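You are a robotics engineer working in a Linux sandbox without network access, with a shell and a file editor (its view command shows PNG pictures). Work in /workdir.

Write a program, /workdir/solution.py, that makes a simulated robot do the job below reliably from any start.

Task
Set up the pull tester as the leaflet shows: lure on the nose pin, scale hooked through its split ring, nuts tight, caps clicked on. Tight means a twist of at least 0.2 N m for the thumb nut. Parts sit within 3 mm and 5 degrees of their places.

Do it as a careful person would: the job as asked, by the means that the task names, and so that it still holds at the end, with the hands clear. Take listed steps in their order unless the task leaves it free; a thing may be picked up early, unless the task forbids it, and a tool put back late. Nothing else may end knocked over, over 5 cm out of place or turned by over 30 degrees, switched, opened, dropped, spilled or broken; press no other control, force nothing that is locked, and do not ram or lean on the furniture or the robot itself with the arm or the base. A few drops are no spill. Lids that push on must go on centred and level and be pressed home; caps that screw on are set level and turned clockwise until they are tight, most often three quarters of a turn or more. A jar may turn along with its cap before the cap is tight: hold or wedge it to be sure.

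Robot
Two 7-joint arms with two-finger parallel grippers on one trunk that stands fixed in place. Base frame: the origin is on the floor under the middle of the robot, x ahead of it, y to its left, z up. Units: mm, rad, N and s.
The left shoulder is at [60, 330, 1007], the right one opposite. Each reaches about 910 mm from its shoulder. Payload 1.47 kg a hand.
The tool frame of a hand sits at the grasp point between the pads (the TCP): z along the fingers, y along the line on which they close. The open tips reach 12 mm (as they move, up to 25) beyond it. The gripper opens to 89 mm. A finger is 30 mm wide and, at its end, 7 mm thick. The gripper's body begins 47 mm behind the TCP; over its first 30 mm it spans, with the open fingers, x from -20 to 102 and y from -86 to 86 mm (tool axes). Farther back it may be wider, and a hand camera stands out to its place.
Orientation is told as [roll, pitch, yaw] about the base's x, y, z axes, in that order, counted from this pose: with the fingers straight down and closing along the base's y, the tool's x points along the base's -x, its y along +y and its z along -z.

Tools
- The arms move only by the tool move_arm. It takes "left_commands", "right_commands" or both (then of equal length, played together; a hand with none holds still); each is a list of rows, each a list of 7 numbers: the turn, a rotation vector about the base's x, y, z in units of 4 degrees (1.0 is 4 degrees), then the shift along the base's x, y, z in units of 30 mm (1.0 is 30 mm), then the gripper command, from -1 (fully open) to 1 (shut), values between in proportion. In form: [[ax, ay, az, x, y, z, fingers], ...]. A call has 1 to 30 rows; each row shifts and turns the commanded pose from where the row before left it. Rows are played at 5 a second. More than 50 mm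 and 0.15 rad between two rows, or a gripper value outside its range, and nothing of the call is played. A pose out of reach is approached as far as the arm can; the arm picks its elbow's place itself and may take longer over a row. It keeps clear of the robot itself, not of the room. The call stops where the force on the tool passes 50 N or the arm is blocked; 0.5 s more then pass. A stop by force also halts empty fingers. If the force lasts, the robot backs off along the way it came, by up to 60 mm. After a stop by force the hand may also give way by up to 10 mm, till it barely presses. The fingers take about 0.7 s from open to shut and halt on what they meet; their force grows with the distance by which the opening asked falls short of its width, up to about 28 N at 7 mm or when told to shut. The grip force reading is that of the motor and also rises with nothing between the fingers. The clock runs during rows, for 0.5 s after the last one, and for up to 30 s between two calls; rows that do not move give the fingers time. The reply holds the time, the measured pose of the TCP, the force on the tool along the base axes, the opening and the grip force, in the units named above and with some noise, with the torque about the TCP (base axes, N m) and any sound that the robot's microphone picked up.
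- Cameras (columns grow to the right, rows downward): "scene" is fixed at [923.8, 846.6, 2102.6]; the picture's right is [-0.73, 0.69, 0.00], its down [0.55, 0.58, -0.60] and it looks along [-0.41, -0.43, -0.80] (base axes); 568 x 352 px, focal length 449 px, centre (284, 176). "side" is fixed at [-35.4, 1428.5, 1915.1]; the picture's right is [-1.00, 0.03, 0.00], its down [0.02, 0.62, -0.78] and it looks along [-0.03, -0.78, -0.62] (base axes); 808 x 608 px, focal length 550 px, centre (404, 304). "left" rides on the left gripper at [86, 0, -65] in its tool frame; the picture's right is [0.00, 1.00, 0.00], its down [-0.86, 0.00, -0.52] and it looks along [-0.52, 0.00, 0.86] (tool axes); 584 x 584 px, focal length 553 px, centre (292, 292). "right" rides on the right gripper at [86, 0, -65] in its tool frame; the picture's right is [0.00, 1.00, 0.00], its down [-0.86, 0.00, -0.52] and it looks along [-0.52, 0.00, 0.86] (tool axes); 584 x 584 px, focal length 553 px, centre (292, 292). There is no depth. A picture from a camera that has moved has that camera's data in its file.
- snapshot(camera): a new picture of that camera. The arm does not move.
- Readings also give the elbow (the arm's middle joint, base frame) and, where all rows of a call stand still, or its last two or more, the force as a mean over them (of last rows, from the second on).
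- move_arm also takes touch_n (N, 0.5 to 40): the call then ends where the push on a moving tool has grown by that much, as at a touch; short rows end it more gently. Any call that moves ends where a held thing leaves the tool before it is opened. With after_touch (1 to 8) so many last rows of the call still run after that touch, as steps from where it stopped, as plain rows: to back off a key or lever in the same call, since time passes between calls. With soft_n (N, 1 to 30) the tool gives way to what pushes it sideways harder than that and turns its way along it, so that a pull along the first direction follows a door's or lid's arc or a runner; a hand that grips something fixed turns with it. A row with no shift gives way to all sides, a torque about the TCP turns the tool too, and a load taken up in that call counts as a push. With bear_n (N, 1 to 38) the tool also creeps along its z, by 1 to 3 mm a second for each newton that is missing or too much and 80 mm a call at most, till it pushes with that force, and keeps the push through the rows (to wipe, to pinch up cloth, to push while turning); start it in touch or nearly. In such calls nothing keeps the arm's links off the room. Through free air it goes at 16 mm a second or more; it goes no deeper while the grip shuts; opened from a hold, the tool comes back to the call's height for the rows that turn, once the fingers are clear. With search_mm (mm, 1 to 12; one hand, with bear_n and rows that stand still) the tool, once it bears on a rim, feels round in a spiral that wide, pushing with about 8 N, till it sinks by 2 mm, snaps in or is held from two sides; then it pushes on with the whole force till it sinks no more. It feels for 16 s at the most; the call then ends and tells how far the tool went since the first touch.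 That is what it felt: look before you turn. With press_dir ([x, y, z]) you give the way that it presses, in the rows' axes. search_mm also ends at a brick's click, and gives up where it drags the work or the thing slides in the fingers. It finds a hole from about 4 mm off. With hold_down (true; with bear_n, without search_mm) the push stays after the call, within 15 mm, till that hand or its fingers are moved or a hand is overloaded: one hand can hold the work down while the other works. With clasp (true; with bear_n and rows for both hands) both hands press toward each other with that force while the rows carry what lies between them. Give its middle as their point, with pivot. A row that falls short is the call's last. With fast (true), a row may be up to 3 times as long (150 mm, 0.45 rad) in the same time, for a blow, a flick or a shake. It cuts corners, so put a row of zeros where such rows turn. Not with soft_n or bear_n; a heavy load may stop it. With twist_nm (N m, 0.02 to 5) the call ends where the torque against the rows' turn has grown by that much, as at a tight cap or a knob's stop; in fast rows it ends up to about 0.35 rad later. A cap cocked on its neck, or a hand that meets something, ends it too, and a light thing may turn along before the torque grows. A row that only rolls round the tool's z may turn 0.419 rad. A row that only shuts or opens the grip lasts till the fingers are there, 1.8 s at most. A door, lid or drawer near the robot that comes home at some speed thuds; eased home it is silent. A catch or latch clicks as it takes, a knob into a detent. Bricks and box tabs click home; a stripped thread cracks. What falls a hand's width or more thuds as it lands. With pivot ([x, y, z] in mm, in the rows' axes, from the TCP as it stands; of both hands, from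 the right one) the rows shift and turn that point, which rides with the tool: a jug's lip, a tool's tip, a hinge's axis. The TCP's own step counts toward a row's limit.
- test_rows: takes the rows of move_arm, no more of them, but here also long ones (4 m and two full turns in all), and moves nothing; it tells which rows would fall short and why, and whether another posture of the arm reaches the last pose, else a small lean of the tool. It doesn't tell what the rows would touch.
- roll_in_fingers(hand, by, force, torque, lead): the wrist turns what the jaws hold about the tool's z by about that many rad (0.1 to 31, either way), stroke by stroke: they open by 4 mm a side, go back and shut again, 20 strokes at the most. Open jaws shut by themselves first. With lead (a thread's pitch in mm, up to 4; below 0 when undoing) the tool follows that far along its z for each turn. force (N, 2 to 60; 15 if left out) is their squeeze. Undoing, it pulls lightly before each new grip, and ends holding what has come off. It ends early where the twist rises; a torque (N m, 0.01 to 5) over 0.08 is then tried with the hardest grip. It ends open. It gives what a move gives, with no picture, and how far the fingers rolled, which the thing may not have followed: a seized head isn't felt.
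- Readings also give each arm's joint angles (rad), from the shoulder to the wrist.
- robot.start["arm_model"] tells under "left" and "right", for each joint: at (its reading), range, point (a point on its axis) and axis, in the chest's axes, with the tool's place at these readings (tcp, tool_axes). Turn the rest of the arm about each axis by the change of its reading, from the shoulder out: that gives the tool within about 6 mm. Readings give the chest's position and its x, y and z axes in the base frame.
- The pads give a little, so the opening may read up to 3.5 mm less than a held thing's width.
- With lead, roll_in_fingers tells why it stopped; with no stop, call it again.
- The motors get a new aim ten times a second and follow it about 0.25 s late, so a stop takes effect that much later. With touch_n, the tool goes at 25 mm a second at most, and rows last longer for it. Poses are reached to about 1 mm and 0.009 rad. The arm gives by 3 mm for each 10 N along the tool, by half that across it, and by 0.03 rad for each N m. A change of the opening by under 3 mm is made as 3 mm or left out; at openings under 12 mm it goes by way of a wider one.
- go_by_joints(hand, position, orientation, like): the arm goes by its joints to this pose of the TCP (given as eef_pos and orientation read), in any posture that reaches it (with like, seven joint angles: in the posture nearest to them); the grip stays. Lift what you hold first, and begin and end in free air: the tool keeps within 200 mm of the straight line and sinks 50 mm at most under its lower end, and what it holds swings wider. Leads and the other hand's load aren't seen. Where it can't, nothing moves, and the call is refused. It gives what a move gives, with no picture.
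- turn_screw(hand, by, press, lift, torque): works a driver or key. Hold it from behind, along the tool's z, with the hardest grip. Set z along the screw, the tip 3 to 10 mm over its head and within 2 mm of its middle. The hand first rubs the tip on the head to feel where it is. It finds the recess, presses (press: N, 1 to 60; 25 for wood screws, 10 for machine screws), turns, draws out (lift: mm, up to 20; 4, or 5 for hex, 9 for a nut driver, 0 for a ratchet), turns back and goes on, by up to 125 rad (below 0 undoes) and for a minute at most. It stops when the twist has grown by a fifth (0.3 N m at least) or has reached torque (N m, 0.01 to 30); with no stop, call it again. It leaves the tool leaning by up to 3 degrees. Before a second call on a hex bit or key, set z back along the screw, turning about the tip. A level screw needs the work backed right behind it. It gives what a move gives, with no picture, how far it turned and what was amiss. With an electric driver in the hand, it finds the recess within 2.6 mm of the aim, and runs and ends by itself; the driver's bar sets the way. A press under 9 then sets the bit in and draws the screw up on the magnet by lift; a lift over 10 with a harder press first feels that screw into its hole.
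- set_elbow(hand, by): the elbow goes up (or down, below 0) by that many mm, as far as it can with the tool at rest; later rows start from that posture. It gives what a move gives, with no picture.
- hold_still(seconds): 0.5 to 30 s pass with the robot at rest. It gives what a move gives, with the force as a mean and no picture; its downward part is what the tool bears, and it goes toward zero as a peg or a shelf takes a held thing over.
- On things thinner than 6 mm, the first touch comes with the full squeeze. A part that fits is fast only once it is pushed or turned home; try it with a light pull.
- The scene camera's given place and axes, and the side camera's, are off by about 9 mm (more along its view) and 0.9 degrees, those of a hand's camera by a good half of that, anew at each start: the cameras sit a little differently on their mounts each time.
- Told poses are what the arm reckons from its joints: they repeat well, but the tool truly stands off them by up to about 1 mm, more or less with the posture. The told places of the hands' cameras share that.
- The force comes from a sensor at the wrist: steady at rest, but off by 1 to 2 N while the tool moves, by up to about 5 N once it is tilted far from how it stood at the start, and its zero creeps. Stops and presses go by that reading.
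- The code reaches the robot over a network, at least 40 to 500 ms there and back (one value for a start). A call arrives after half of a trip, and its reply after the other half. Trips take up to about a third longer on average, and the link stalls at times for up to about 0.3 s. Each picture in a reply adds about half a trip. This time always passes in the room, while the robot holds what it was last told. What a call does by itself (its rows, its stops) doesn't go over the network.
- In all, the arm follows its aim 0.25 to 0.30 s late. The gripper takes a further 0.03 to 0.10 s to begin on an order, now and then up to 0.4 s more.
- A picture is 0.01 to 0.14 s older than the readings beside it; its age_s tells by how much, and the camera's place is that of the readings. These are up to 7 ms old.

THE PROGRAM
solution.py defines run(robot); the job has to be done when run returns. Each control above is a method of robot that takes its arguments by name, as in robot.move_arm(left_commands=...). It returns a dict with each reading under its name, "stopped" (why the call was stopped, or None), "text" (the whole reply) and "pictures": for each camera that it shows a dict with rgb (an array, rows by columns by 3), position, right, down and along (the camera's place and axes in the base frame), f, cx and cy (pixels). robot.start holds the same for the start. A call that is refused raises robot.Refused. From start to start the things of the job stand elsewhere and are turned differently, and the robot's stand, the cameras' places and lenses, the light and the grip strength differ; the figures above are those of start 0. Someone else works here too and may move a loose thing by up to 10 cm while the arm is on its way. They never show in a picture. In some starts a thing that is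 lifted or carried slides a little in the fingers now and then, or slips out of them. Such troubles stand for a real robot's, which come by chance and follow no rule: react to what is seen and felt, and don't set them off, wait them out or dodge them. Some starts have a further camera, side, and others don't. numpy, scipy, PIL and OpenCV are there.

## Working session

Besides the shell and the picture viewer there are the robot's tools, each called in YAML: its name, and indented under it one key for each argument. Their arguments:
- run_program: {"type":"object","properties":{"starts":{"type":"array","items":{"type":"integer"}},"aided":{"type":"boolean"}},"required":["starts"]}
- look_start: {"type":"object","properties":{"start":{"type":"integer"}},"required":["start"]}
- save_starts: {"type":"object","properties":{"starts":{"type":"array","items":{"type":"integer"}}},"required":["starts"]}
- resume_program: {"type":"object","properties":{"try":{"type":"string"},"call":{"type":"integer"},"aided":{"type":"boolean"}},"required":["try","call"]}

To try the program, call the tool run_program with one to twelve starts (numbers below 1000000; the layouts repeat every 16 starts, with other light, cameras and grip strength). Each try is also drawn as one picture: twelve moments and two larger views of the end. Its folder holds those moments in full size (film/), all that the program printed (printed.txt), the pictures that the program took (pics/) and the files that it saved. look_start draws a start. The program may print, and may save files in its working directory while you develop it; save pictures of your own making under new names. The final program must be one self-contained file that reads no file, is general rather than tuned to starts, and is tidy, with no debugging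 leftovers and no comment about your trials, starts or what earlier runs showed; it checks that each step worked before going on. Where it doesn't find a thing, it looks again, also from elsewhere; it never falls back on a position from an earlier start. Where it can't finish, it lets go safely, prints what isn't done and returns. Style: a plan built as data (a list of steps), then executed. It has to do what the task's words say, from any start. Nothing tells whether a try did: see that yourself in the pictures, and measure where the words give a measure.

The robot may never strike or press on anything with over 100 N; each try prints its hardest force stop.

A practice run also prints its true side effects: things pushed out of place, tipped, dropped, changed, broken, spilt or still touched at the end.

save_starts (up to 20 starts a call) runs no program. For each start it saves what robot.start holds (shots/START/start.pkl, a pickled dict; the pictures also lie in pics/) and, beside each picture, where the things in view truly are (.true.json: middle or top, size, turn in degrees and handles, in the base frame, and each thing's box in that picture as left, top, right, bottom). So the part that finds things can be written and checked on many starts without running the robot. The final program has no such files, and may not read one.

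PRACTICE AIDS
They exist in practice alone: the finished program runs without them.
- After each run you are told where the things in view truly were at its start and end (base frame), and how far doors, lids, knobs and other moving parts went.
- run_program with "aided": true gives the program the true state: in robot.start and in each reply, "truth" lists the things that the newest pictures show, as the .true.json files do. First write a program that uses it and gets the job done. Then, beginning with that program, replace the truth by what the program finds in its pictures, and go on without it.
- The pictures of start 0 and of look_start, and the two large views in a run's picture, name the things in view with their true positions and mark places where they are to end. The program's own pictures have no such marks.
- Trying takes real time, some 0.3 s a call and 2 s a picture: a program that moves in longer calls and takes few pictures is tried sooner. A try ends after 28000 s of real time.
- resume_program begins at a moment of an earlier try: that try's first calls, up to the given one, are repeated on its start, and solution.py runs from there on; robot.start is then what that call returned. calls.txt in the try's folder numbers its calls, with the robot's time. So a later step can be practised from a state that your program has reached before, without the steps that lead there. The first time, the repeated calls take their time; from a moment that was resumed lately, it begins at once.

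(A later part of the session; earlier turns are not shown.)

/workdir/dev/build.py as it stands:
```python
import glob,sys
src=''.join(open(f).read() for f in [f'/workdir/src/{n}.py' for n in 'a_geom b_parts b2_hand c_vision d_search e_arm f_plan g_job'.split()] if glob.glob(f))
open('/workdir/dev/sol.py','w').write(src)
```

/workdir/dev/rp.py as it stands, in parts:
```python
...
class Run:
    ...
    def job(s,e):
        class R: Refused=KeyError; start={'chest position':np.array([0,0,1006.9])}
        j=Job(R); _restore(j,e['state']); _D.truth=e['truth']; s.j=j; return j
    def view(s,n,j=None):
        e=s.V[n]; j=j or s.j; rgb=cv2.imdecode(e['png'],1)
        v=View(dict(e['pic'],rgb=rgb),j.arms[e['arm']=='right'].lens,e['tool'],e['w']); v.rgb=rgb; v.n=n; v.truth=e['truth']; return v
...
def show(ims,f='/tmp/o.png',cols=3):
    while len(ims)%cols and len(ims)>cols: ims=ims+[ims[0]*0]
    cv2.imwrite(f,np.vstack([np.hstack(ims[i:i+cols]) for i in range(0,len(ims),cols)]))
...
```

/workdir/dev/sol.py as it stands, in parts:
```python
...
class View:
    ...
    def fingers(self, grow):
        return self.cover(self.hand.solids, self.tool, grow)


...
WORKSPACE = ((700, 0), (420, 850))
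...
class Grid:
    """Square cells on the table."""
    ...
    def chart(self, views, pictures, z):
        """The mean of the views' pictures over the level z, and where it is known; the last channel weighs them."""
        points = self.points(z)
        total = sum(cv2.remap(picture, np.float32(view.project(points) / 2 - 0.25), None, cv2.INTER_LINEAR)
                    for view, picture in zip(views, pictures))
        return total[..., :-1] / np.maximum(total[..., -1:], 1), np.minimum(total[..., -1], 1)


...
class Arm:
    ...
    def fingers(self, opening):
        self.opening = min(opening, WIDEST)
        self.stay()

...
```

```bash
cd /workdir; cat src/e_arm.py; cat dev/hooks.py; cat dev/rp.py; cat dev/mk.py; cat dev/x
```

```text
# ---------------------------------------------------------------------------
# The arms
# ---------------------------------------------------------------------------

class Setback(Exception):
    """Something did not go as it should; the step is taken up again from a new look."""


class Miss(Setback):
    """The fingers can't get hold of the part as it lies."""


class Slip(Setback):
    """The part has left the fingers."""


class Impasse(Exception):
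    """The job can't go on."""


DOWN = np.diag([-1.0, 1.0, -1.0])
SHOULDER = (60, 330, 0)
LINKS = np.array([(0, 0, 0), (0, 0, 293), (52.5, 0, 0), (-77.5, 0, 342.5), (0, 0, 0), (-76, 0, 97), (0, 0, 149.8)])
REACH = 642.0               # of the wrist from the shoulder
STEEPEST = 1.1              # lean of the tool
CARRY_HEIGHT = 115.0        # over the table, for the lowest point of a hand and its load
QUICK, STEADY, SLOW = 40.0, 5.0, 1.5      # mm in a row


class Arm:
    def __init__(self, robot, name, readings):
        self.robot, self.name, self.readings = robot, name, readings
        self.side = 1 if name == 'left' else -1
        self.shoulder = readings['chest position'] + np.multiply(SHOULDER, (1, self.side, 1))
        self.lens = Lens()
        self.opening, self.parked, self.snapped = WIDEST, False, False
        self.held = self.grip = None        # the thing in the fingers, and its pose in the tool's frame

    # -- geometry, for postures with the elbow straight up

    def joints(self, T):
        """The joint angles for these poses of the tool, and the wrist's distance from the shoulder."""
        upper, fore = LINKS[1] + LINKS[2], LINKS[3]
        a, b, z = norm(upper), norm(fore), T[..., :3, 2]
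        flange = T[..., :3, 3] - (LINKS[5] + LINKS[6])[2] * z - self.shoulder
        along = unit(flange)
        for _ in range(8):
            aside = unit(dot(along, z)[..., None] * z - along)
            wrist = flange - LINKS[5, 0] * aside
            span = np.clip(norm(wrist), 100, a + b - 0.01)
            heading, slope = np.arctan2(wrist[..., 1], wrist[..., 0]), np.arccos(unit(wrist)[..., 2])
            lift = slope - np.arccos((a * a + span ** 2 - b * b) / (2 * a * span)) - math.atan2(upper[0], upper[2])
            drop = slope + np.arccos((b * b + span ** 2 - a * a) / (2 * b * span)) - math.atan2(fore[0], fore[2])
            along = np.stack([np.sin(drop) * np.cos(heading), np.sin(drop) * np.sin(heading), np.cos(drop)], -1)
        elbow = np.stack([-np.sin(heading), np.cos(heading), 0 * heading], -1)
        bend, x = np.cross(z, aside), T[..., :3, 0]
        twist = np.arctan2(dot(np.cross(elbow, bend), along), dot(elbow, bend))
        roll = np.arctan2(dot(np.cross(x, aside), z), -dot(aside, x))
        return np.stack([-self.side * heading, lift, 0 * lift, drop - lift, -self.side * twist,
                         np.arccos(np.clip(dot(along, z), -1, 1)), -self.side * roll], -1), norm(wrist)

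    def tool(self, joints):
        T = pose(self.shoulder)
        for i, link in enumerate(LINKS):
            T = T @ pose(R=rot(joints[..., i, None] * (EY if i % 2 else -self.side * EZ))) @ pose(link)
        return T @ pose(R=rot(PI * EZ))

    def strain(self, T):
        """A cost for each pose of the tool: it grows near the arm's limits and is infinite beyond them."""
        q, span = self.joints(T)
        left = np.min([(REACH - span) / 30, (span - 260) / 60, (2.85 - np.abs(q[..., 6])) / 0.4,
                       (q[..., 5] - 0.25) / 0.25, (2.6 - q[..., 5]) / 0.3, (1.9 - np.abs(q[..., 4])) / 0.5], axis=0)
        return np.where(left > 0, np.maximum(1 - left, 0), np.inf)

    def raised(self, T, rise):
        """That pose so much higher, and drawn in toward the shoulder as far as the reach needs it."""
        T = shifted(T, rise * EZ)
        for _ in range(40):
            if self.joints(T)[1] > REACH:
                T = shifted(T, 3 * unit((self.shoulder - T[:3, 3]) * (1, 1, 0)))
        return T

    def outline(self):
        """Points on the hand and on its load, in the tool's frame."""
        load = [apply(self.grip, self.held.shape.skin)] if self.held else []
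        return np.vstack([hand_outline(18, round(self.read('gripper_width') / 10 + 0.4) * 10)] + load)

    def above(self, T, table):
        return self.raised(T, max(0.0, table + CARRY_HEIGHT - apply(T, self.outline())[:, 2].min()))

    # -- readings

    def read(self, what):
        return np.array(self.readings[f'{self.name}_{what}'], float)

    @property
    def T(self):
        return pose(self.read('eef_pos') + self.lens.shift,
                    Rotation.from_euler('xyz', self.read('orientation')).as_matrix() @ DOWN)

    def listen(self, reply):
        self.snapped |= 'snap' in reply['text'].partition('heard')[2]
        return reply

    def look(self):
        picture = self.listen(self.robot.snapshot(camera=self.name))['pictures'][self.name]
        return View(picture, self.lens, self.lens.tool(picture, self.read('eef_pos')), self.read('gripper_width'))

    # -- moves

    def call(self, control, **arguments):
        """Runs a control, and tells whether it was stopped."""
        self.parked = False
        self.readings.update(self.listen(control(**arguments)))
        if self.held:
            self.held.T = self.T @ self.grip
            if self.read('gripper_width') < min(hold[1] for hold in self.held.kind.holds) * 0.5:
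                thing, self.held = self.held, None
                raise Slip(f'the {thing.kind.name} slipped out of the fingers')
        return bool(self.readings['stopped'])

    def play(self, poses, **options):
        """Plays one row for each pose, and tells whether they were stopped."""
        grip = 1 - 2 * self.opening / WIDEST
        rows = [np.round([*rotvec(B[:3, :3] @ A[:3, :3].T) / math.radians(4), *(B - A)[:3, 3] / 30, grip], 5).tolist()
                for A, B in itertools.pairwise([self.T, *poses])]
        return any(self.call(self.robot.move_arm, **{f'{self.name}_commands': rows[i:i + 30]}, **options)
                   for i in range(0, len(rows), 30))

    def stay(self, rows=1, **options):
        return self.play([self.T] * rows, **options)

    def follow(self, legs, **options):
        """Goes in straight lines through (pose, mm in a row) pairs, and tells whether it was stopped."""
        poses, at = [], self.T
        for T, pace in legs:
            turn, shift = rotvec(T[:3, :3] @ at[:3, :3].T), T[:3, 3] - at[:3, 3]
            count = math.ceil(max(norm(shift) / pace, norm(turn) / min(0.14, pace / 50), 0.1))
            poses += [pose(at[:3, 3] + share * shift, rot(share * turn) @ at[:3, :3])
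                      for share in np.arange(1, count + 1) / count]
            at = T
        return self.play(poses, **options)

    def move(self, *legs, **options):
        if self.follow(legs, **options):
            raise Setback('the hand met something on its way')

    def fingers(self, opening):
        self.opening = min(opening, WIDEST)
        self.stay()

    def hazard(self, route, ground):
        """The lack of room for the hand and its load, summed along the way, as the joints turn from pose to pose."""
        ends = np.vstack([self.read('joint angles'), self.joints(np.array(route))[0]])
        points = apply(self.tool(np.linspace(ends[:-1], ends[1:], 20)), self.outline())
        lack = 15 - np.minimum(ground.gap(points, 20), points[..., 2].min(-1) - ground.table - 75)
        return (np.maximum(lack[1:], 0) * norm(np.diff(points, axis=0)).max(-1)).sum() / 30

    def travel(self, T, ground):
        """Goes there through free air: straight, or else by way of higher poses."""
        def detours(T):
            return [], [self.raised(T, 60)], [self.raised(shifted(T, -120 * EX * (T[0, 3] > 500)), 130)]

        least, best = self.hazard([T], ground), []
        for lift, first, last in itertools.product((0, 0.2, 0.4), detours(self.T), detours(T)):
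            line = np.linspace(*self.joints(np.array([[self.T, *first][-1], [*last, T][0]]))[0], 5)[1:-1]
            stops = first + (list(self.tool(line - lift * np.eye(7)[1])) if lift else []) + last
            if 0 < 3 * len(stops) < least and np.isfinite(self.strain(np.array(stops))).all():
                cost = self.hazard([*stops, T], ground) + 3 * len(stops)
                least, best = min((least, best), (cost, stops), key=operator.itemgetter(0))
        for stop in (*best, T):
            self.swing_to(stop)
        self.stay()

    def swing_to(self, T):
        """Turns the joints evenly till the tool has this pose."""
        joints, angles = self.joints(T)[0], Rotation.from_matrix(T[:3, :3] @ DOWN).as_euler('xyz')
        try:
            stopped = self.call(self.robot.go_by_joints, hand=self.name, position=(T[:3, 3] - self.lens.shift).tolist(),
                                orientation=angles.tolist(), like=joints.tolist())
        except self.robot.Refused:
            count = 2 + int(np.abs(joints - self.read('joint angles')).max() / 0.1)
            way = self.tool(np.linspace(self.read('joint angles'), joints, count))[1:-1]
            stopped = self.follow([(stop, QUICK) for stop in (*way, T)])
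        if stopped:
            raise Setback('the arm was stopped on its way')

    def park(self, ground):
        if not self.parked:
            self.travel(pose(self.shoulder + (330, 60 * self.side, 80), rot(PI * EZ) @ DOWN), ground)
            self.parked = True


# ===== development hooks =====
import pickle as _pk, time as _tm, sys as _sys, os as _os, traceback as _tb
np.set_printoptions(precision=2, suppress=True, linewidth=200); cv2.setNumThreads(1)
_NAMES={'lure cradle':CRADLE,'striped pike lure':LURE,'clamp bridge':BRIDGE,'pull lever':LEVER,'brass spring scale':SCALE,'grooved guard post':POST,'amber guard':GUARD,'thumb nut':NUT,'pivot cap':PIVOT_CAP,'peg cap':PEG_CAP,'pull tester bed':BED,'tester board':BOARD,'pull tester leaflet':LEAFLET}
_KINDS={k.name:k for k in _NAMES.values()}
class _D: step=None; drop=[]; log=None; n=0; t=0; truth=[]; job=None; views=[]; events=[]; depth=0; sb=0; failed=0; t0=_tm.time()
def _say(*a):
    _D.log.write('%d %.0fs %.0fc '%(_D.n,_D.t,_tm.process_time())+' '*_D.depth+' '.join(map(str,a))+'\n'); _D.log.flush()
def _cmp(th):
    h=th.shape.hull; c=apply(th.T,(h.max(0)+h.min(0))/2); L=[t for t in _D.truth if _NAMES.get(t['name']) is th.kind]
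    tilt=np.degrees(np.arccos(np.clip(th.T[2,2],-1,1))); s='%s at %s tilt %.1f'%(th.kind.name,c.round(1),tilt)
    if not L: return s
    t=min(L,key=lambda t:norm(c-t['centre'])); ax=th.T[:3,1]; dy=(np.degrees(np.arctan2(-ax[1],-ax[0]))-t['yaw']+180)%360-180
    if len(th.kind.spins) in(2,4): dy=(dy+90)%180-90
    if th.kind.sheet: tilt=min(tilt,180-tilt); t=dict(t,tilt=min(t["tilt"],180-t["tilt"]))
    if th.kind.round or t['tilt']>60: dy=0
    d=c-t['centre']; bad=norm(d)>2.2 or abs(tilt-t['tilt'])>4 or abs(dy)>3
    return s+' /%s err %s dyaw %.0f'%(t['tilt'],d.round(1),dy)+(' BAD' if bad else '')
class _Robot:
    def __init__(s,r): s.r=r; s.start=r.start; s.Refused=r.Refused
    def __getattr__(s,name):
        def f(**k):
            if _D.t>_MAXT+150 or _tm.time()-_D.t0>_MAXREAL: raise SystemError('dev: out of time')
            try: out=getattr(s.r,name)(**k)
            except s.r.Refused as e: _say('REFUSED',name,e); raise
            _D.n+=1; _D.t=out.get('time',_D.t)
            if name=='snapshot':
                _D.truth=out.get('truth') or []; _D.pic=out['pictures'][k['camera']]
            else:
                h=k.get('hand') or ('left' if 'left_commands' in k else 'right'); opt={a:b for a,b in k.items() if a in('touch_n','bear_n','twist_nm')}
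                extra=' / '.join(l for l in out['text'].split('\n') if not l.startswith(('left','right','chest','time')))
                _D.calls.write('%d %s %s %s n%d %s %s %s F%s M%s w%s %s %s\n'%(_D.n,_D.t,name[:2],h[0],len(k.get(h+'_commands',[])),opt or '',out[h+'_eef_pos'],out[h+'_orientation'],out[h+'_contact_force'],out[h+'_ft_torque'],out[h+'_gripper_width'],out[h+'_finger_force'],extra[:330])); _D.calls.flush()
                if 'bear_n' in k or any(w in extra.lower() for w in('click','thud','crack','sound','hear','micro')) or (out['stopped'] and not opt): _say('  >',extra[:260])
            return out
        return f
def _state(job):
    r=job.room
    return dict(n=_D.n,lens=[(a.lens.mount.copy(),a.lens.shift.copy(),a.lens.grey,(a.lens.matrix.copy(),a.lens.vector.copy()),a.opening) for a in job.arms],tight=set(job.fitted),fast=r and [(t.caught,t.fast) for t in r.things],
      things=r and [(t.kind.name,t.T.copy(),t.home) for t in r.things],bare=r and np.packbits(r.bare),table=r and r.table,
      parts={k:r.things.index(t) for k,t in job.parts.items() if t in r.things})
def _restore(job,s):
    for a,(m,sh,g,b,o) in zip(job.arms,s['lens']): a.lens.mount,a.lens.shift,a.lens.grey,a.opening=m.copy(),sh.copy(),g,o; a.lens.matrix,a.lens.vector=b if type(b) is tuple else (a.lens.matrix,a.lens.vector)
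    th=[Thing(_KINDS[k],T.copy()) for k,T,_ in s['things']]
    for t,(_,_,h) in zip(th,s['things']): t.home=h
    job.room=r=Room(th[0],th[1]); r.things=th; r.table=s['table']; r.bare=np.unpackbits(s['bare'])[:r.bare.size].reshape(r.bare.shape)>0
    job.parts={k:th[i] for k,i in s['parts'].items()}; job.fitted=set(s['tight'])
    for t,f in zip(th,s.get('fast',[])): t.caught,t.fast=f
def _event(what,**k):
    _pk.dump(dict(what=what,state=_state(_D.job),truth=_D.truth,**k),_D.ev); _D.ev.flush()
def _wrap(cls,name,before=None,after=None):
    f=getattr(cls,name) if cls else globals()[name]
    def g(*a,**k):
        c=before(*a,**k) if before else None
        out=f(*a,**k)
        if after: after(out,c,*a,**k)
        return out
    setattr(cls,name,g) if cls else globals().__setitem__(name,g)
def _looked(v,c,arm):
    v.n=_D.n; p=_D.pic
    _pk.dump(dict(what='view',n=_D.n,arm=arm.name,pic={k:x for k,x in p.items() if k!='rgb'},png=cv2.imencode('.png',np.ascontiguousarray(p['rgb']))[1],tool=v.told@inv(CAMERA),w=float(arm.read('gripper_width')),truth=_D.truth),_D.ev); _D.ev.flush()
def _lean(T): return np.degrees(np.arccos(np.clip(-T[2,2],-1,1)))*np.sign(T[2,0]+1e-6)
def _err(job,th,step):
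    g=job.place(step,th.T); return 'off %s %s'%((th.middle-apply(g,th.kind.middle)).round(1),np.degrees(offset(g,th.T)[3:]).round(1))
def _install():
    _wrap(Arm,'look',after=_looked)
    _wrap(Job,'survey',after=lambda o,c,j:[_say('lens',[np.r_[a.lens.mount[:3],a.lens.mount[3:]*1e3,a.lens.shift].round(1) for a in j.arms],'bed',j.room.bed.T[:3,3],'missing',[k.name for k in j.missing()])])
    _wrap(Job,'gather',before=lambda j,v,*a,**k:(j.missing() and _event('gather',views=[x.n for x in v],args=a),len(j.room.things))[1],after=lambda o,c,j,*a,**k:[_say('found',_cmp(t) if a[1:] else '%s %s'%(t.kind.name,t.middle.round()),'%.1f/%.2f'%(t.odds,t.borne)) for t in j.room.things[c:]])
    def step0(j,s): _D.step=s; _event('step',step=s.name); _say('=====',s.name)
    _wrap(Job,'carry_out',before=step0)
    _wrap(Job,'refit',before=lambda j,t,v,m,h:(_event('refit',thing=j.room.things.index(t),views=[x.n for x in v],args=(m,h)),t.middle)[1],after=lambda o,c,j,t,*a:_say('refit',_cmp(t),'moved %.1f'%norm(t.middle-c)) if o else _say('LOST',t.kind.name,c.round()))
    _wrap(Job,'refit_bed',before=lambda j,v:j.room.bed.T.copy(),after=lambda o,c,j,v:norm(offset(c,j.room.bed.T)*[1,1,1,0,0,150])>.6 and _say('bed moved',offset(c,j.room.bed.T)[[0,1,2,5]]*[1,1,1,57],'now',j.room.bed.T[:3,3]))
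    _wrap(Job,'locate',after=lambda t,c,j,s:norm(t.middle-apply(j.place(s),t.kind.middle))<20 and _say('sits?',_err(j,t,s)))
    _wrap(None,'plan_carry',before=lambda a,t,*r:_event('plan',thing=_D.job.room.things.index(t),step=_D.step.name),after=lambda c,_,a,t,*r:_say('carry',c.arm.name,'w',c.width,'lean %.0f>%.0f'%(_lean(c.tool),_lean(c.end@c.grasp)),'tip',apply(c.grasp,fingertip(c.width)*EZ).round(1),'last' if c.last else 'via %s tilt %.0f'%(c.end[:3,3].round(),np.degrees(np.arccos(np.clip(c.end[2,2],-1,1))))))
    _wrap(Twister,'__init__',after=lambda _,c,o,*a:_say('strokes',o.arm.name,'lean %.0f'%_lean(o.grasp),'span %.0f'%np.degrees(o.span),'tip',apply(o.grasp,fingertip(25)*EZ).round(1)))
    _wrap(Twister,'stroke',after=lambda o,c,t,b,m:(o[1] or m>.3) and _say('stroke %.2f'%m,'%.2f'%o[0],o[1]))
    _wrap(Twister,'test',after=lambda o,c,t:_say('test %.2f'%o))
    _wrap(Job,'press',before=lambda j,c,s:_say('PRESS'))
    _wrap(Job,'find_bed',before=lambda j:_say('FIND BED'),after=lambda o,c,j:_say('bed now',_cmp(j.room.bed)))
    _wrap(Job,'slide',before=lambda j,*a:_say('SLIDE'))
    _wrap(Job,'sweep',before=lambda j,*a:j.room and _say('SWEEP',[k.name for k in j.missing()]))
    _wrap(None,'choose_shove',before=lambda a,t,*r:_event('shove',thing=_D.job.room.things.index(t),step=_D.step.name),after=lambda o,c,*a:_say('SHOVE',o[0].name,'lean %.0f'%_lean(o[1][0]),o[1][:,:3,3].round().tolist(),'DRAG'*o[2]))
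    _wrap(Job,'recheck',before=lambda j,t,v:_event('recheck',thing=j.room.things.index(t),views=[x.n for x in v]),after=lambda o,c,j,t,v:t not in j.room.things and _say('FORGOT',_cmp(t)))
    rise=Job.rise
    def rise2(j,arm):
        rise(j,arm)
        if arm.held and _D.step.name in _D.drop: _D.drop.remove(_D.step.name); _say('DEV DROP'); arm.fingers(89); arm.fingers(0)
    Job.rise=rise2
    _wrap(None,'confirm',before=lambda t,v,r:(_event('confirm',thing=r.things.index(t),views=[x.n for x in t.views+[v]]),t.T.copy())[1],after=lambda o,c,t,*a:(not o or norm(t.T[:3,3]-c[:3,3])>.7) and _say('confirm',o,(t.T[:3,3]-c[:3,3]).round(1)))
    _wrap(None,'find_in_hand',before=lambda v,t,o:_event('hand',thing=_D.job.room.things.index(t),views=[v.n],step=_D.step.name))
    def load(o,c,j,arm):
        t=arm.held; d=apply(arm.grip,t.kind.middle)-apply(c,t.kind.middle); _say('load slid',d.round(1),np.degrees(rotvec(arm.grip[:3,:3]@c[:3,:3].T)).round(1),_err(j,t,_D.step))
    _wrap(Job,'check_load',before=lambda j,a:a.grip.copy(),after=load)
    init=Setback.__init__
    def sb(s,*a): _say('SETBACK',*a); _D.sb+=not isinstance(s,Slip); init(s,*a)
    Setback.__init__=sb
    loc=Job.locate
    def loc2(j,s):
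        if _D.sb>=_MAXSB: raise Impasse('dev: too many setbacks')
        if _D.t>_MAXT: raise Impasse('dev: time')
        return loc(j,s)
    Job.locate=loc2
    co=Job.carry_out
    def co2(j,s):
        outer=(_D.step,_D.sb); _D.sb=0; _D.depth+=1
        try: co(j,s)
        except Impasse as e:
            _say('FAILED',s.name,e); _D.failed+=1
            if _D.failed>=3 or s.name in('cradle','lever'): raise
        finally: _D.step,_D.sb=outer; _D.depth-=1
    Job.carry_out=co2
_run=run
def run(robot):
    _D.log=open('mylog.txt','w'); _D.calls=open('mycalls.txt','w'); _D.ev=open('events.pkl','wb'); _install()
    init=Job.__init__
    def new(s,r):
        init(s,r); _D.job=s
        if _RESUME:
            st=_pk.loads(_RESUME); _restore(s,st); _D.n=st['n']; s.survey=lambda:None
            del PLAN[:[x.name for x in PLAN].index(st['step'])]
    Job.__init__=new
    _say('cwd',_os.getcwd(),robot.start['left_eef_pos'])
    skip=_SKIP.get(round(float(robot.start['left_eef_pos'][0]),1),_SKIP.get(0,()))
    PLAN[:]=[x for x in PLAN if x.name not in skip]
    _D.drop=list(_DROP.get(round(float(robot.start['left_eef_pos'][0]),1),()))
    try: _run(_Robot(robot))
    except Exception: _say(_tb.format_exc()); raise
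    _say('END')
_RESUME=None; _MAXSB=3; _MAXT=1500; _MAXREAL=2400; _SKIP={}; _DROP={}
"""offline replay helpers"""
from off import *
import sol,mk,glob
exec(open('/workdir/dev/hooks.py').read().split('def _event')[0])
class Run:
    def __init__(s,run,upto=10**9):
        if isinstance(run,int): run=os.path.basename(glob.glob('/workdir/runs/%03d_*'%run)[0])
        s.V={}; s.E=[]
        for e in mk.events(run):
            if e['what']=='view':
                s.V[e['n']]=e
                if e['n']>upto: break
            else: s.E.append(e)
        if 'tool' not in next(iter(s.V.values())):
            for k,l in zip(('left','right'),s.E[-1]['state']['lens']):
                b=np.array(l[3]); W=[s.V[n] for n in sorted(s.V) if s.V[n]['arm']==k]
                R=np.array([np.stack([w['pic'][x] for x in('right','down','along')],1)@CAMERA[:3,:3].T for w in W])
                A=np.concatenate([R,np.tile(np.eye(3),(len(R),1,1))],2); x=np.linalg.lstsq(A[:len(b)].reshape(-1,6),b.ravel(),rcond=None)[0]
                for w,r,a in zip(W,R,A): u,_,vt=np.linalg.svd(r); w['tool']=pose(w['pic']['position']-r@CAMERA[:3,3]-a@x,u@vt)
    def ev(s,what,n,i=0): return [e for e in s.E if e['what']==what and e['state']['n']==n][i]
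    def job(s,e):
        class R: Refused=KeyError; start={'chest position':np.array([0,0,1006.9])}
        j=Job(R); _restore(j,e['state']); _D.truth=e['truth']; s.j=j; return j
    def view(s,n,j=None):
        e=s.V[n]; j=j or s.j; rgb=cv2.imdecode(e['png'],1)
        v=View(dict(e['pic'],rgb=rgb),j.arms[e['arm']=='right'].lens,e['tool'],e['w']); v.rgb=rgb; v.n=n; v.truth=e['truth']; return v
    def load(s,what,n,i=0):
        e=s.ev(what,n,i); j=s.job(e); V=[s.view(k) for k in e.get('views',[])]
        return e,j,V,(j.room.things[e['thing']] if 'thing' in e else None)
cmp=_cmp; D=_D; NAMES=_NAMES; KINDS=_KINDS
def show(ims,f='/tmp/o.png',cols=3):
    while len(ims)%cols and len(ims)>cols: ims=ims+[ims[0]*0]
    cv2.imwrite(f,np.vstack([np.hstack(ims[i:i+cols]) for i in range(0,len(ims),cols)]))
def recal(run,upto=10**9):
    """run with the current calibration; returns r, redo"""
    import t9
    r=Run(run,upto); f='/tmp/cal_%s.pkl'%run
    if not os.path.exists(f):
        j,_,_=t9.survey(r,False); pickle.dump(([a.lens for a in j.arms],j.room.table),open(f,'wb'))
    lens,table=pickle.load(open(f,'rb'))
    def redo(what,n,i=0):
        e=r.ev(what,n,i); j=r.job(e)
        for a,l in zip(j.arms,lens): a.lens=l
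        j.room.bed.T[2,3]=table+24; j.room.board.T[2,3]=table+10; j.room.table=table
        V=[r.view(k) for k in e['views']]; j.refit_bed(V); D.truth=list({(t['name'],tuple(t['centre'])):t for v in V for t in v.truth}.values())
        return e,j,V,j.room.things[e['thing']]
    return r,redo
"""mk.py [final | RUN STEP]: writes solution.py"""
import os,sys,pickle; sys.path.insert(0,'/workdir/dev'); import build
def events(run):
    f=open(f'/workdir/runs/{run}/events.pkl','rb')
    while True:
        try: yield pickle.load(f)
        except Exception: return
if __name__=='__main__':
    src=build.src
    if sys.argv[1:]!=['final']: src+=open('/workdir/dev/hooks.py').read()
    src+=os.environ.get('X','')+'\n' if os.environ.get('X') else ''
    if len(sys.argv)>2:
        e=[e for e in events(sys.argv[1]) if (e['what']=='step' and e['step']==sys.argv[2] if len(sys.argv)<4 else e['what']!='view' and e['state']['n']==int(sys.argv[3]))][-(len(sys.argv)>3)]; st=dict(e['state'],step=sys.argv[2])
        src+='_RESUME=%r\n'%pickle.dumps(st); print('resume at call',st['n'])
    open('/workdir/solution.py','w').write(src); compile(src,'solution.py','exec')
#!/bin/bash
# x [timeout] < script
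cd /workdir/dev; f=$(mktemp /tmp/xXXXX.py); (echo "import sys; sys.path.insert(0,'/workdir/dev')"; echo "from rp import *"; cat) > $f; timeout ${1:-500} python3 $f; rm $f
```

```bash
cd /workdir; cat src/b_parts.py; cat dev/t9.py; ls; ls runs | tail -30; nproc; free -g
```

```text
# ---------------------------------------------------------------------------
# The things of the job. Each part is drawn the way round it sits on the bed.
# ---------------------------------------------------------------------------

SIDES = (-1, 1)
BOARD_THICKNESS, BED_THICKNESS = 10.0, 14.0
BED_ON_BOARD = (60, 23, BED_THICKNESS)
STUD_X, STUD_Y, STUD_TOP = 32, 107, 50
SOCKET_X, SOCKET_YS = -36, (59, -15)
PIVOT = (30, -130, 0)
PEG_X = -30


def board_shape():
    s = Shape(4).box((-120, 120), (-350, 350), (-BOARD_THICKNESS, 0), 'grey', 0.15)
    for y in (-225.2, -295.2):
        s.box((65.5, 104.5), (y - 5.8, y + 5.8), (0, 11), 'wood', 0.15)
    for i in SIDES:
        s.box((-75 + 3.3 * i, -75 + 10.5 * i), (-150, -100), (0, 11.5), 'wood', 0.15)
    return s.done()


def bed_shape():
    s = Shape().box((-50, 50), (-180, 180), (-BED_THICKNESS, 0), 'blue', 0.2, bevel=1.5)
    for i in SIDES:
        s.lathe((STUD_X * i, STUD_Y, 0), [(0, 2.7), (28, 2.7)], 'steel', rims=())
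        s.lathe((STUD_X * i, STUD_Y, 0), [(28, 2.9), (STUD_TOP - 1, 2.9), (STUD_TOP, 2.1)], 'steel', rims=(-1,))
        for y in SOCKET_YS:
            s.box((SOCKET_X - 12, SOCKET_X + 12), (y + 9.3 * i, y + 12 * i), (0, 12.6), 'steel')
            s.box((SOCKET_X + 9.3 * i, SOCKET_X + 12 * i), (y - 9.3, y + 9.3), (0, 12.6), 'steel')
    for y in (-10, -94):
        s.box((-20.1, 20.1), (y - 7, y + 7), (0, 18.2), 'white')
        for i in SIDES:
            s.box((16 * i, 20.1 * i), (y - 7, y + 7), (18.2, 24.5), 'white')
    s.lathe((0, 162.5, 0), [(0, 4.7), (16, 4.7)], 'steel').lathe((0, 162.5, 0), [(16, 1.2), (28.5, 1.2)], 'steel')
    s.lathe(PIVOT, [(0, 3.85), (21.3, 3.85)], 'steel').lathe((-37.7, -116.2, 0), [(0, 2.4), (10, 2.4)], 'steel')
    return s.done()


def leaflet_shape():
    return Shape(7).tent(96.5, 210, 265, 'paper').done()


def cradle_shape():
    s = Shape().box((-44, 44), (-28, 28), (0, 12), 'white')
    for i in SIDES:
        s.hole((STUD_X * i, 0, 12), 3.3).hole((STUD_X * i, 0, 0), 3.3, up=-1)
        for j in SIDES:
            s.box((16 * i, 19 * i), (16 * j, 28 * j), (12, 17), 'white')
    return s.done()


def lure_shape():
    profile = [(-47, 2.6), (-38, 5.0), (-26, 7.6), (-12, 10.8), (2, 12.8), (16, 13.8), (26, 13.4), (36, 11.9),
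               (44, 9.9), (50, 6.2), (53, 2.8), (54.5, 0.5)]
    s = Shape().lathe((0, 0, 0), profile, 'belly', axes=[0.66 * EZ, EX, EY], rims=())
    s.paint(lambda p: p[0] > -1, 'back')
    return s.ring((0, 58.5, 0), 4.15, 1.05).ring((0, -56.25, 0), 5.8, 1.2).done()


def bridge_shape():
    s = Shape().box((-43, 43), (-10.9, 10.9), (18.3, 26.2), 'orange')
    for i in SIDES:
        s.box((21.2 * i, 43 * i), (-10.9, 10.9), (0, 18.3), 'orange')
        s.hole((STUD_X * i, 0, 26.2), 3.4).hole((STUD_X * i, 0, 0), 3.4, up=-1)
    return s.done()


def nut_shape():
    s = Shape(1.5).lathe((0, 0, 0), [(0, 8), (3.8, 8)], 'brass', weight=0.5)
    s.lathe((0, 0, 0), [(3.8, 11.9), (4.8, 12.85), (13, 12.85), (14, 11.9)], 'brass')
    return s.hole((0, 0, 14), 3.4).hole((0, 0, 0), 3.4, up=-1).done()


def lever_shape():
    s = Shape().box((-84.8, 12), (-9.85, 9.85), (0, 11.8), 'steel')
    s.box((-124.7, -84.8), (-10.8, 10.8), (0, 15.3), 'red', bevel=2.5)
    s.lathe((PEG_X, 0, 0), [(11.8, 7.45), (24, 7.45)], 'steel').lathe((PEG_X, 0, 0), [(24, 3.35), (42, 3.35)], 'steel')
    return s.hole((0, 0, 11.8), 4.47).done()


def cap_shape(colour, bore):
    s = Shape(1.5).lathe((0, 0, 0), [(0, 9.5), (13.7, 9.5), (15.3, 6), (16, 1)], colour, rims=(0, 1))
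    return s.hole((0, 0, 0), bore, up=-1, weight=3).done()


def scale_shape():
    s = Shape().box((-14, 14), (-62, 62), (0, 16), 'brass')
    s.paint(lambda p: p[2] > 15.9, 'dial')
    s.ring((0, -80, 8), 8.45, 2.5).wire([(0, -62, 8), (0, -70.5, 8)], 1.25)
    return s.wire([(0, 62, 8.3), (0, 94, 8.3), (0, 97.4, 5), (0, 97.8, -4.4), (0, 97, -8.7)], 1, 1.5).done()


def post_shape():
    s = Shape(1.5).box((-7.9, 7.9), (-1.7, 7.9), (0, 60), 'black', 0.4)
    s.box((-2.45, 2.45), (-7.9, -1.7), (0, 14), 'black', 0.4)
    for i in SIDES:
        s.box((2.45 * i, 7.9 * i), (-7.9, -1.7), (0, 58), 'black', 0.4)
        s.box((3.5 * i, 7.9 * i), (-7.9, -1.7), (58, 60), 'black', 0.4)
    s.stress(lambda p: abs(p[2] - 30) > 29.9, 2.2)      # its ends tell best which way the groove faces
    return s.done()


def guard_shape():
    return Shape().box((-1.85, 1.85), (-34.4, 34.4), (0, 62), 'amber').done()


class Kind:
    """What is known of a sort of part.

    rests: the directions that may point up where it lies;  spins: in how many turns about its z it is the same;
    twins: the turns about `middle` after which it looks nearly the same;
    holds: closing axis, width, and middle and half size of the faces that the pads may take;
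    rolls: (rest, lean) for a part that is let go leaning, and then tips the rest of the way;
    sheet: the thickness along x of a plain sheet, which is also the same upside down."""

    def __init__(self, name, shape, middle, rests=(), holds=(), spins=1, twins=(), rolls=(), sheet=0.0):
        self.name, self.shape, self.middle = name, shape, np.array(middle, float)
        self.holds, self.rolls, self.round, self.sheet = holds, rolls, spins > 2, sheet
        self.rests = [rot(swing(np.array(up, float), EZ)) for up in rests]
        self.spins = pose(R=rot(np.outer(np.arange(spins) * 2 * PI / spins, EZ)))
        if sheet:
            self.spins = np.vstack([self.spins, turned(self.spins, PI * EX, self.middle)])
        self.twins = [turned(np.eye(4), turn, self.middle) for turn in twins]
        if self.round:
            heights, turns = np.linspace(-0.98, 0.98, 60), 2.4 * np.arange(60)
            shakes = np.arccos(heights)[:, None] * np.column_stack([np.cos(turns), np.sin(turns), 0 * turns])
        else:
            shakes = [angle * axis for axis in np.eye(3) for angle in (-0.35, -0.15, 0.15, 0.35)]
            shakes += list(np.outer(np.arange(1, 12) * PI / 6, np.eye(3)[np.ptp(shape.hull, axis=0).argmax()]))
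        self.shakes = [turned(np.eye(4), turn, self.middle) for turn in shakes]
        ups = np.array(rests or [EZ], float)
        self.ups = np.vstack([ups @ spin[:3, :3] for spin in self.spins])

    def leaning(self, poses):
        """The angle by which the part is off lying flat."""
        return np.arccos(np.clip((poses[..., 2, :3] @ self.ups.T).max(-1), -1, 1))

    def levelled(self, T):
        up = self.ups[(self.ups @ T[2, :3]).argmax()]
        if self.round and up[2] == 0:
            up = unit(T[2, :3] * (1, 1, 0))
        return turned(T, swing(T[:3, :3] @ up, EZ), apply(T, self.middle))


FLIPS = (PI * EX, PI * EY, PI * EZ)
ANY_WAY = (EZ, EX, -EZ)
TO_UPRIGHT = [(0, rot(i * PI / 4 * EZ) @ (0.45 * EX)) for i in range(8)]
QUARTERS = [rotvec(rot(i * PI / 2 * EZ) @ rot(j * PI * EX)) for j in range(2) for i in range(4)][1:]

BOARD = Kind('board', board_shape(), (0, 0, 0))
BED = Kind('bed', bed_shape(), (0, 0, 0))
LEAFLET = Kind('leaflet', leaflet_shape(), (-96, 0, 0))
CRADLE = Kind('cradle', cradle_shape(), (0, 0, 6), (EZ, -EZ, EX), [(EY, 56, (0, 0, 6), (15, 0, 6))],
              spins=2, twins=FLIPS[:1])
LURE = Kind('lure', lure_shape(), (0, 12, 0), (EZ, -EZ), [(EX, 27.6, (0, 13, 0), (0, 10, 3))],
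            twins=FLIPS[1:2], rolls=[(0, 1.25 * i * EX) for i in SIDES])
BRIDGE = Kind('bridge', bridge_shape(), (0, 0, 14), (EZ, EY, EX, -EZ),
              [(EY, 21.8, (0, 0, 22.2), (20, 0, 4))]
              + [(EY, 21.8, (32 * i, 0, 16), (11, 0, 10)) for i in SIDES]
              + [(EZ, 26.2, (32 * i, 0, 13.1), (11, 11, 0)) for i in SIDES], spins=2, twins=FLIPS[:1])
NUT = Kind('thumb nut', nut_shape(), (0, 0, 8.9), ANY_WAY, [(EY, 25.5, (0, 0, 8.9), (1.5, 0, 4.5))],
           spins=24, twins=FLIPS[:1], rolls=TO_UPRIGHT)
LEVER = Kind('lever', lever_shape(), (-45, 0, 7), (EZ, EY, -EY),
             [(EY, 19.7, (x, 0, 6), (15, 0, 6)) for x in (-5, -22, -45)] + [(EY, 21.6, (-103, 0, 8), (15, 0, 5))]
             + [(EZ, 11.8, (-61, 0, 5.9), (15, 10, 0))], rolls=[(0, 0.7 * i * EX) for i in SIDES])
PIVOT_CAP, PEG_CAP = (Kind(name, cap_shape(colour, bore), (0, 0, 7.5), ANY_WAY, [(EY, 19, (0, 0, 7), (1, 0, 6.5))],
                           spins=24, twins=FLIPS[:1], rolls=TO_UPRIGHT + [(1, 0.4 * i * EY) for i in SIDES])
                      for name, colour, bore in (('pivot cap', 'black', 4.25), ('peg cap', 'yellow', 3.9)))
SCALE = Kind('scale', scale_shape(), (0, 0, 8), (EZ, EX, -EX, -EZ),
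             [(EX, 28, (0, y, 8), (0, 15, 8)) for y in (-40, -12, 0, 12, 40)]
             + [(EZ, 16, (x, y, 8), (7, 15, 0)) for x in (-7, 7) for y in (-25, 0, 25)],
             twins=FLIPS, rolls=[(0, 0.7 * i * EY) for i in SIDES])
POST = Kind('post', post_shape(), (0, 0, 30), (EZ, EX, -EX, EY, -EY, -EZ),
            [(EX, 15.8, (0, 0, z), (0, 8, 10)) for z in (14, 34, 50)]
            + [(EY, 15.8, (0, 0, z), (8, 0, 10)) for z in (14, 34, 50)], twins=QUARTERS)
GUARD = Kind('guard', guard_shape(), (0, 0, 31), (EZ, EX),
             [(EX, 3.7, (0, 0, 50), (0, 15, 12)), (EY, 68.8, (0, 0, 54), (1.8, 0, 8)),
              (EZ, 62, (0, 0, 31), (1.8, 15, 0))],
             spins=2, twins=[PI / 2 * EX], sheet=3.7)


class Thing:
    """A body in the room.

    home: its pose on the bed, once it has been fitted there;  views: those in which it was last seen closely;
    caught: whether a thread or a catch holds it;  fast: whether it is tight, or has clicked home.
    A search marks it with `odds` for its colours, the share of its edges that is `borne` out, and a `merit` in all;
    resting: whether the search took it to lie as its weight would have it."""

    def __init__(self, kind, T):
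        self.kind, self.shape, self.T = kind, kind.shape, T
        self.home, self.views, self.caught, self.fast = None, [], False, False
        self.odds, self.borne, self.merit, self.resting = 0.0, 0.0, 0.0, False

    @property
    def middle(self):
        return apply(self.T, self.kind.middle)
from rp import *
def survey(r,verbose=True):
    class R: Refused=KeyError; start={'chest position':np.array([0,0,1006.9])}
    j=r.j=Job(R); n0=[e for e in r.E if e['what']=='gather'][0]['state']['n']
    A=[r.view(n) for n in sorted(r.V) if n<=n0]; views,close=A[:-8],A[-8:]
    found=find_board(views); board,bed=Thing(BOARD,found),Thing(BED,found@pose(BED_ON_BOARD))
    calibrate(views,[board,bed],ROUGH[:2],1)
    for arm in j.arms: arm.lens.grey=board_grey([v for v in views if v.lens is arm.lens],board,bed)
    j.room=Room(board,bed); j.room.add_leaflet(views)
    for k in range(1):
        t=time.time(); calibrate(A,[board,bed],ROUGH+FINE,6)
        if verbose: print('  bed',bed.T[:3,3],np.degrees(rotvec(bed.T[:3,:3])[2]).round(2),np.array([np.divide(*support([v],bed,[bed])) for v in close]),[np.r_[a.lens.mount[:3],a.lens.mount[3:]*1e3,a.lens.shift].round(1) for a in j.arms],'%.1fs'%(time.time()-t))
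    j.room.level()
    colour_odds.cache_clear()
    j.room.chart_table(views); D.truth=list({(t['name'],tuple(t['centre'])):t for v in A for t in v.truth}.values())
    return j,views,close
if __name__=='__main__':
  for run in sys.argv[1:]:
    print(run); survey(Run(run,62))
data
dev
pics
runs
shots
solution.py
src
start0
tab.py
016_start49
016_start50
016_start51
016_start52
016_start57
016_start59
016_start60
016_start62
017_start50
018_start64
018_start66
018_start68
018_start69
018_start70
018_start71
018_start72
018_start74
018_start75
018_start77
018_start78
018_start79
019_start70
020_start80
020_start84
020_start85
020_start88
020_start89
020_start90
020_start91
020_start93
2
               total        used        free      shared  buff/cache   available
Mem:               3           0           3           0           0           3
Swap:              0           0           0
```

```bash
cd /workdir; python3 dev/build.py; ./dev/x 400 <<'EOF'
import t9
ims=[]
for run in ['020_start89','020_start91','020_start80','020_start84','020_start88','020_start93']:
    r=Run(run,70)
    e=[e for e in r.E if e['what']=='gather'][0]
    j=r.job(e); V=[r.view(k) for k in e['views']]
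    room=j.room
    g=Grid(*WORKSPACE,4.0)
    pics=[np.float32(np.dstack([v.small*(~v.fingers(2))[...,None],~v.fingers(2)])) for v in V]
    ch,kn=g.chart(V,pics,room.table)
    im=np.uint8(np.clip(ch,0,255)).copy()
    cs,_=cv2.findContours(np.uint8(room.bare),cv2.RETR_LIST,cv2.CHAIN_APPROX_NONE)
    cv2.drawContours(im,cs,-1,(0,255,0),1)
    print(run,im.shape,[v.eye.round() for v in V][:3], 'bare x from',g.origin[0]+4*np.flatnonzero(room.bare.any(1))[[0,-1]],'y',g.origin[1]+4*np.flatnonzero(room.bare.any(0))[[0,-1]])
    ims.append(cv2.resize(im[::-1,::-1,::-1],None,fx=1.6,fy=1.6))
show(ims,cols=2)
EOF
```

```text
020_start89 (211, 426, 3) [array([ 618.,  492., 1187.]), array([ 698.,  352., 1187.]), array([ 618.,  212., 1186.])] bare x from [436 968] y [-694  790]
020_start91 (211, 426, 3) [array([ 624.,  492., 1197.]), array([ 705.,  353., 1197.]), array([ 624.,  212., 1197.])] bare x from [432 972] y [-694  806]
020_start80 (211, 426, 3) [array([ 616.,  497., 1202.]), array([ 696.,  356., 1202.]), array([ 616.,  217., 1202.])] bare x from [480 960] y [-742  746]
020_start84 (211, 426, 3) [array([ 621.,  494., 1181.]), array([ 702.,  353., 1180.]), array([ 621.,  213., 1180.])] bare x from [436 956] y [-646  786]
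020_start88 (211, 426, 3) [array([ 624.,  491., 1195.]), array([ 704.,  351., 1195.]), array([ 624.,  211., 1195.])] bare x from [432 964] y [-694  794]
020_start93 (211, 426, 3) [array([ 619.,  492., 1185.]), array([ 699.,  352., 1184.]), array([ 620.,  212., 1184.])] bare x from [432 964] y [-794  694]
```

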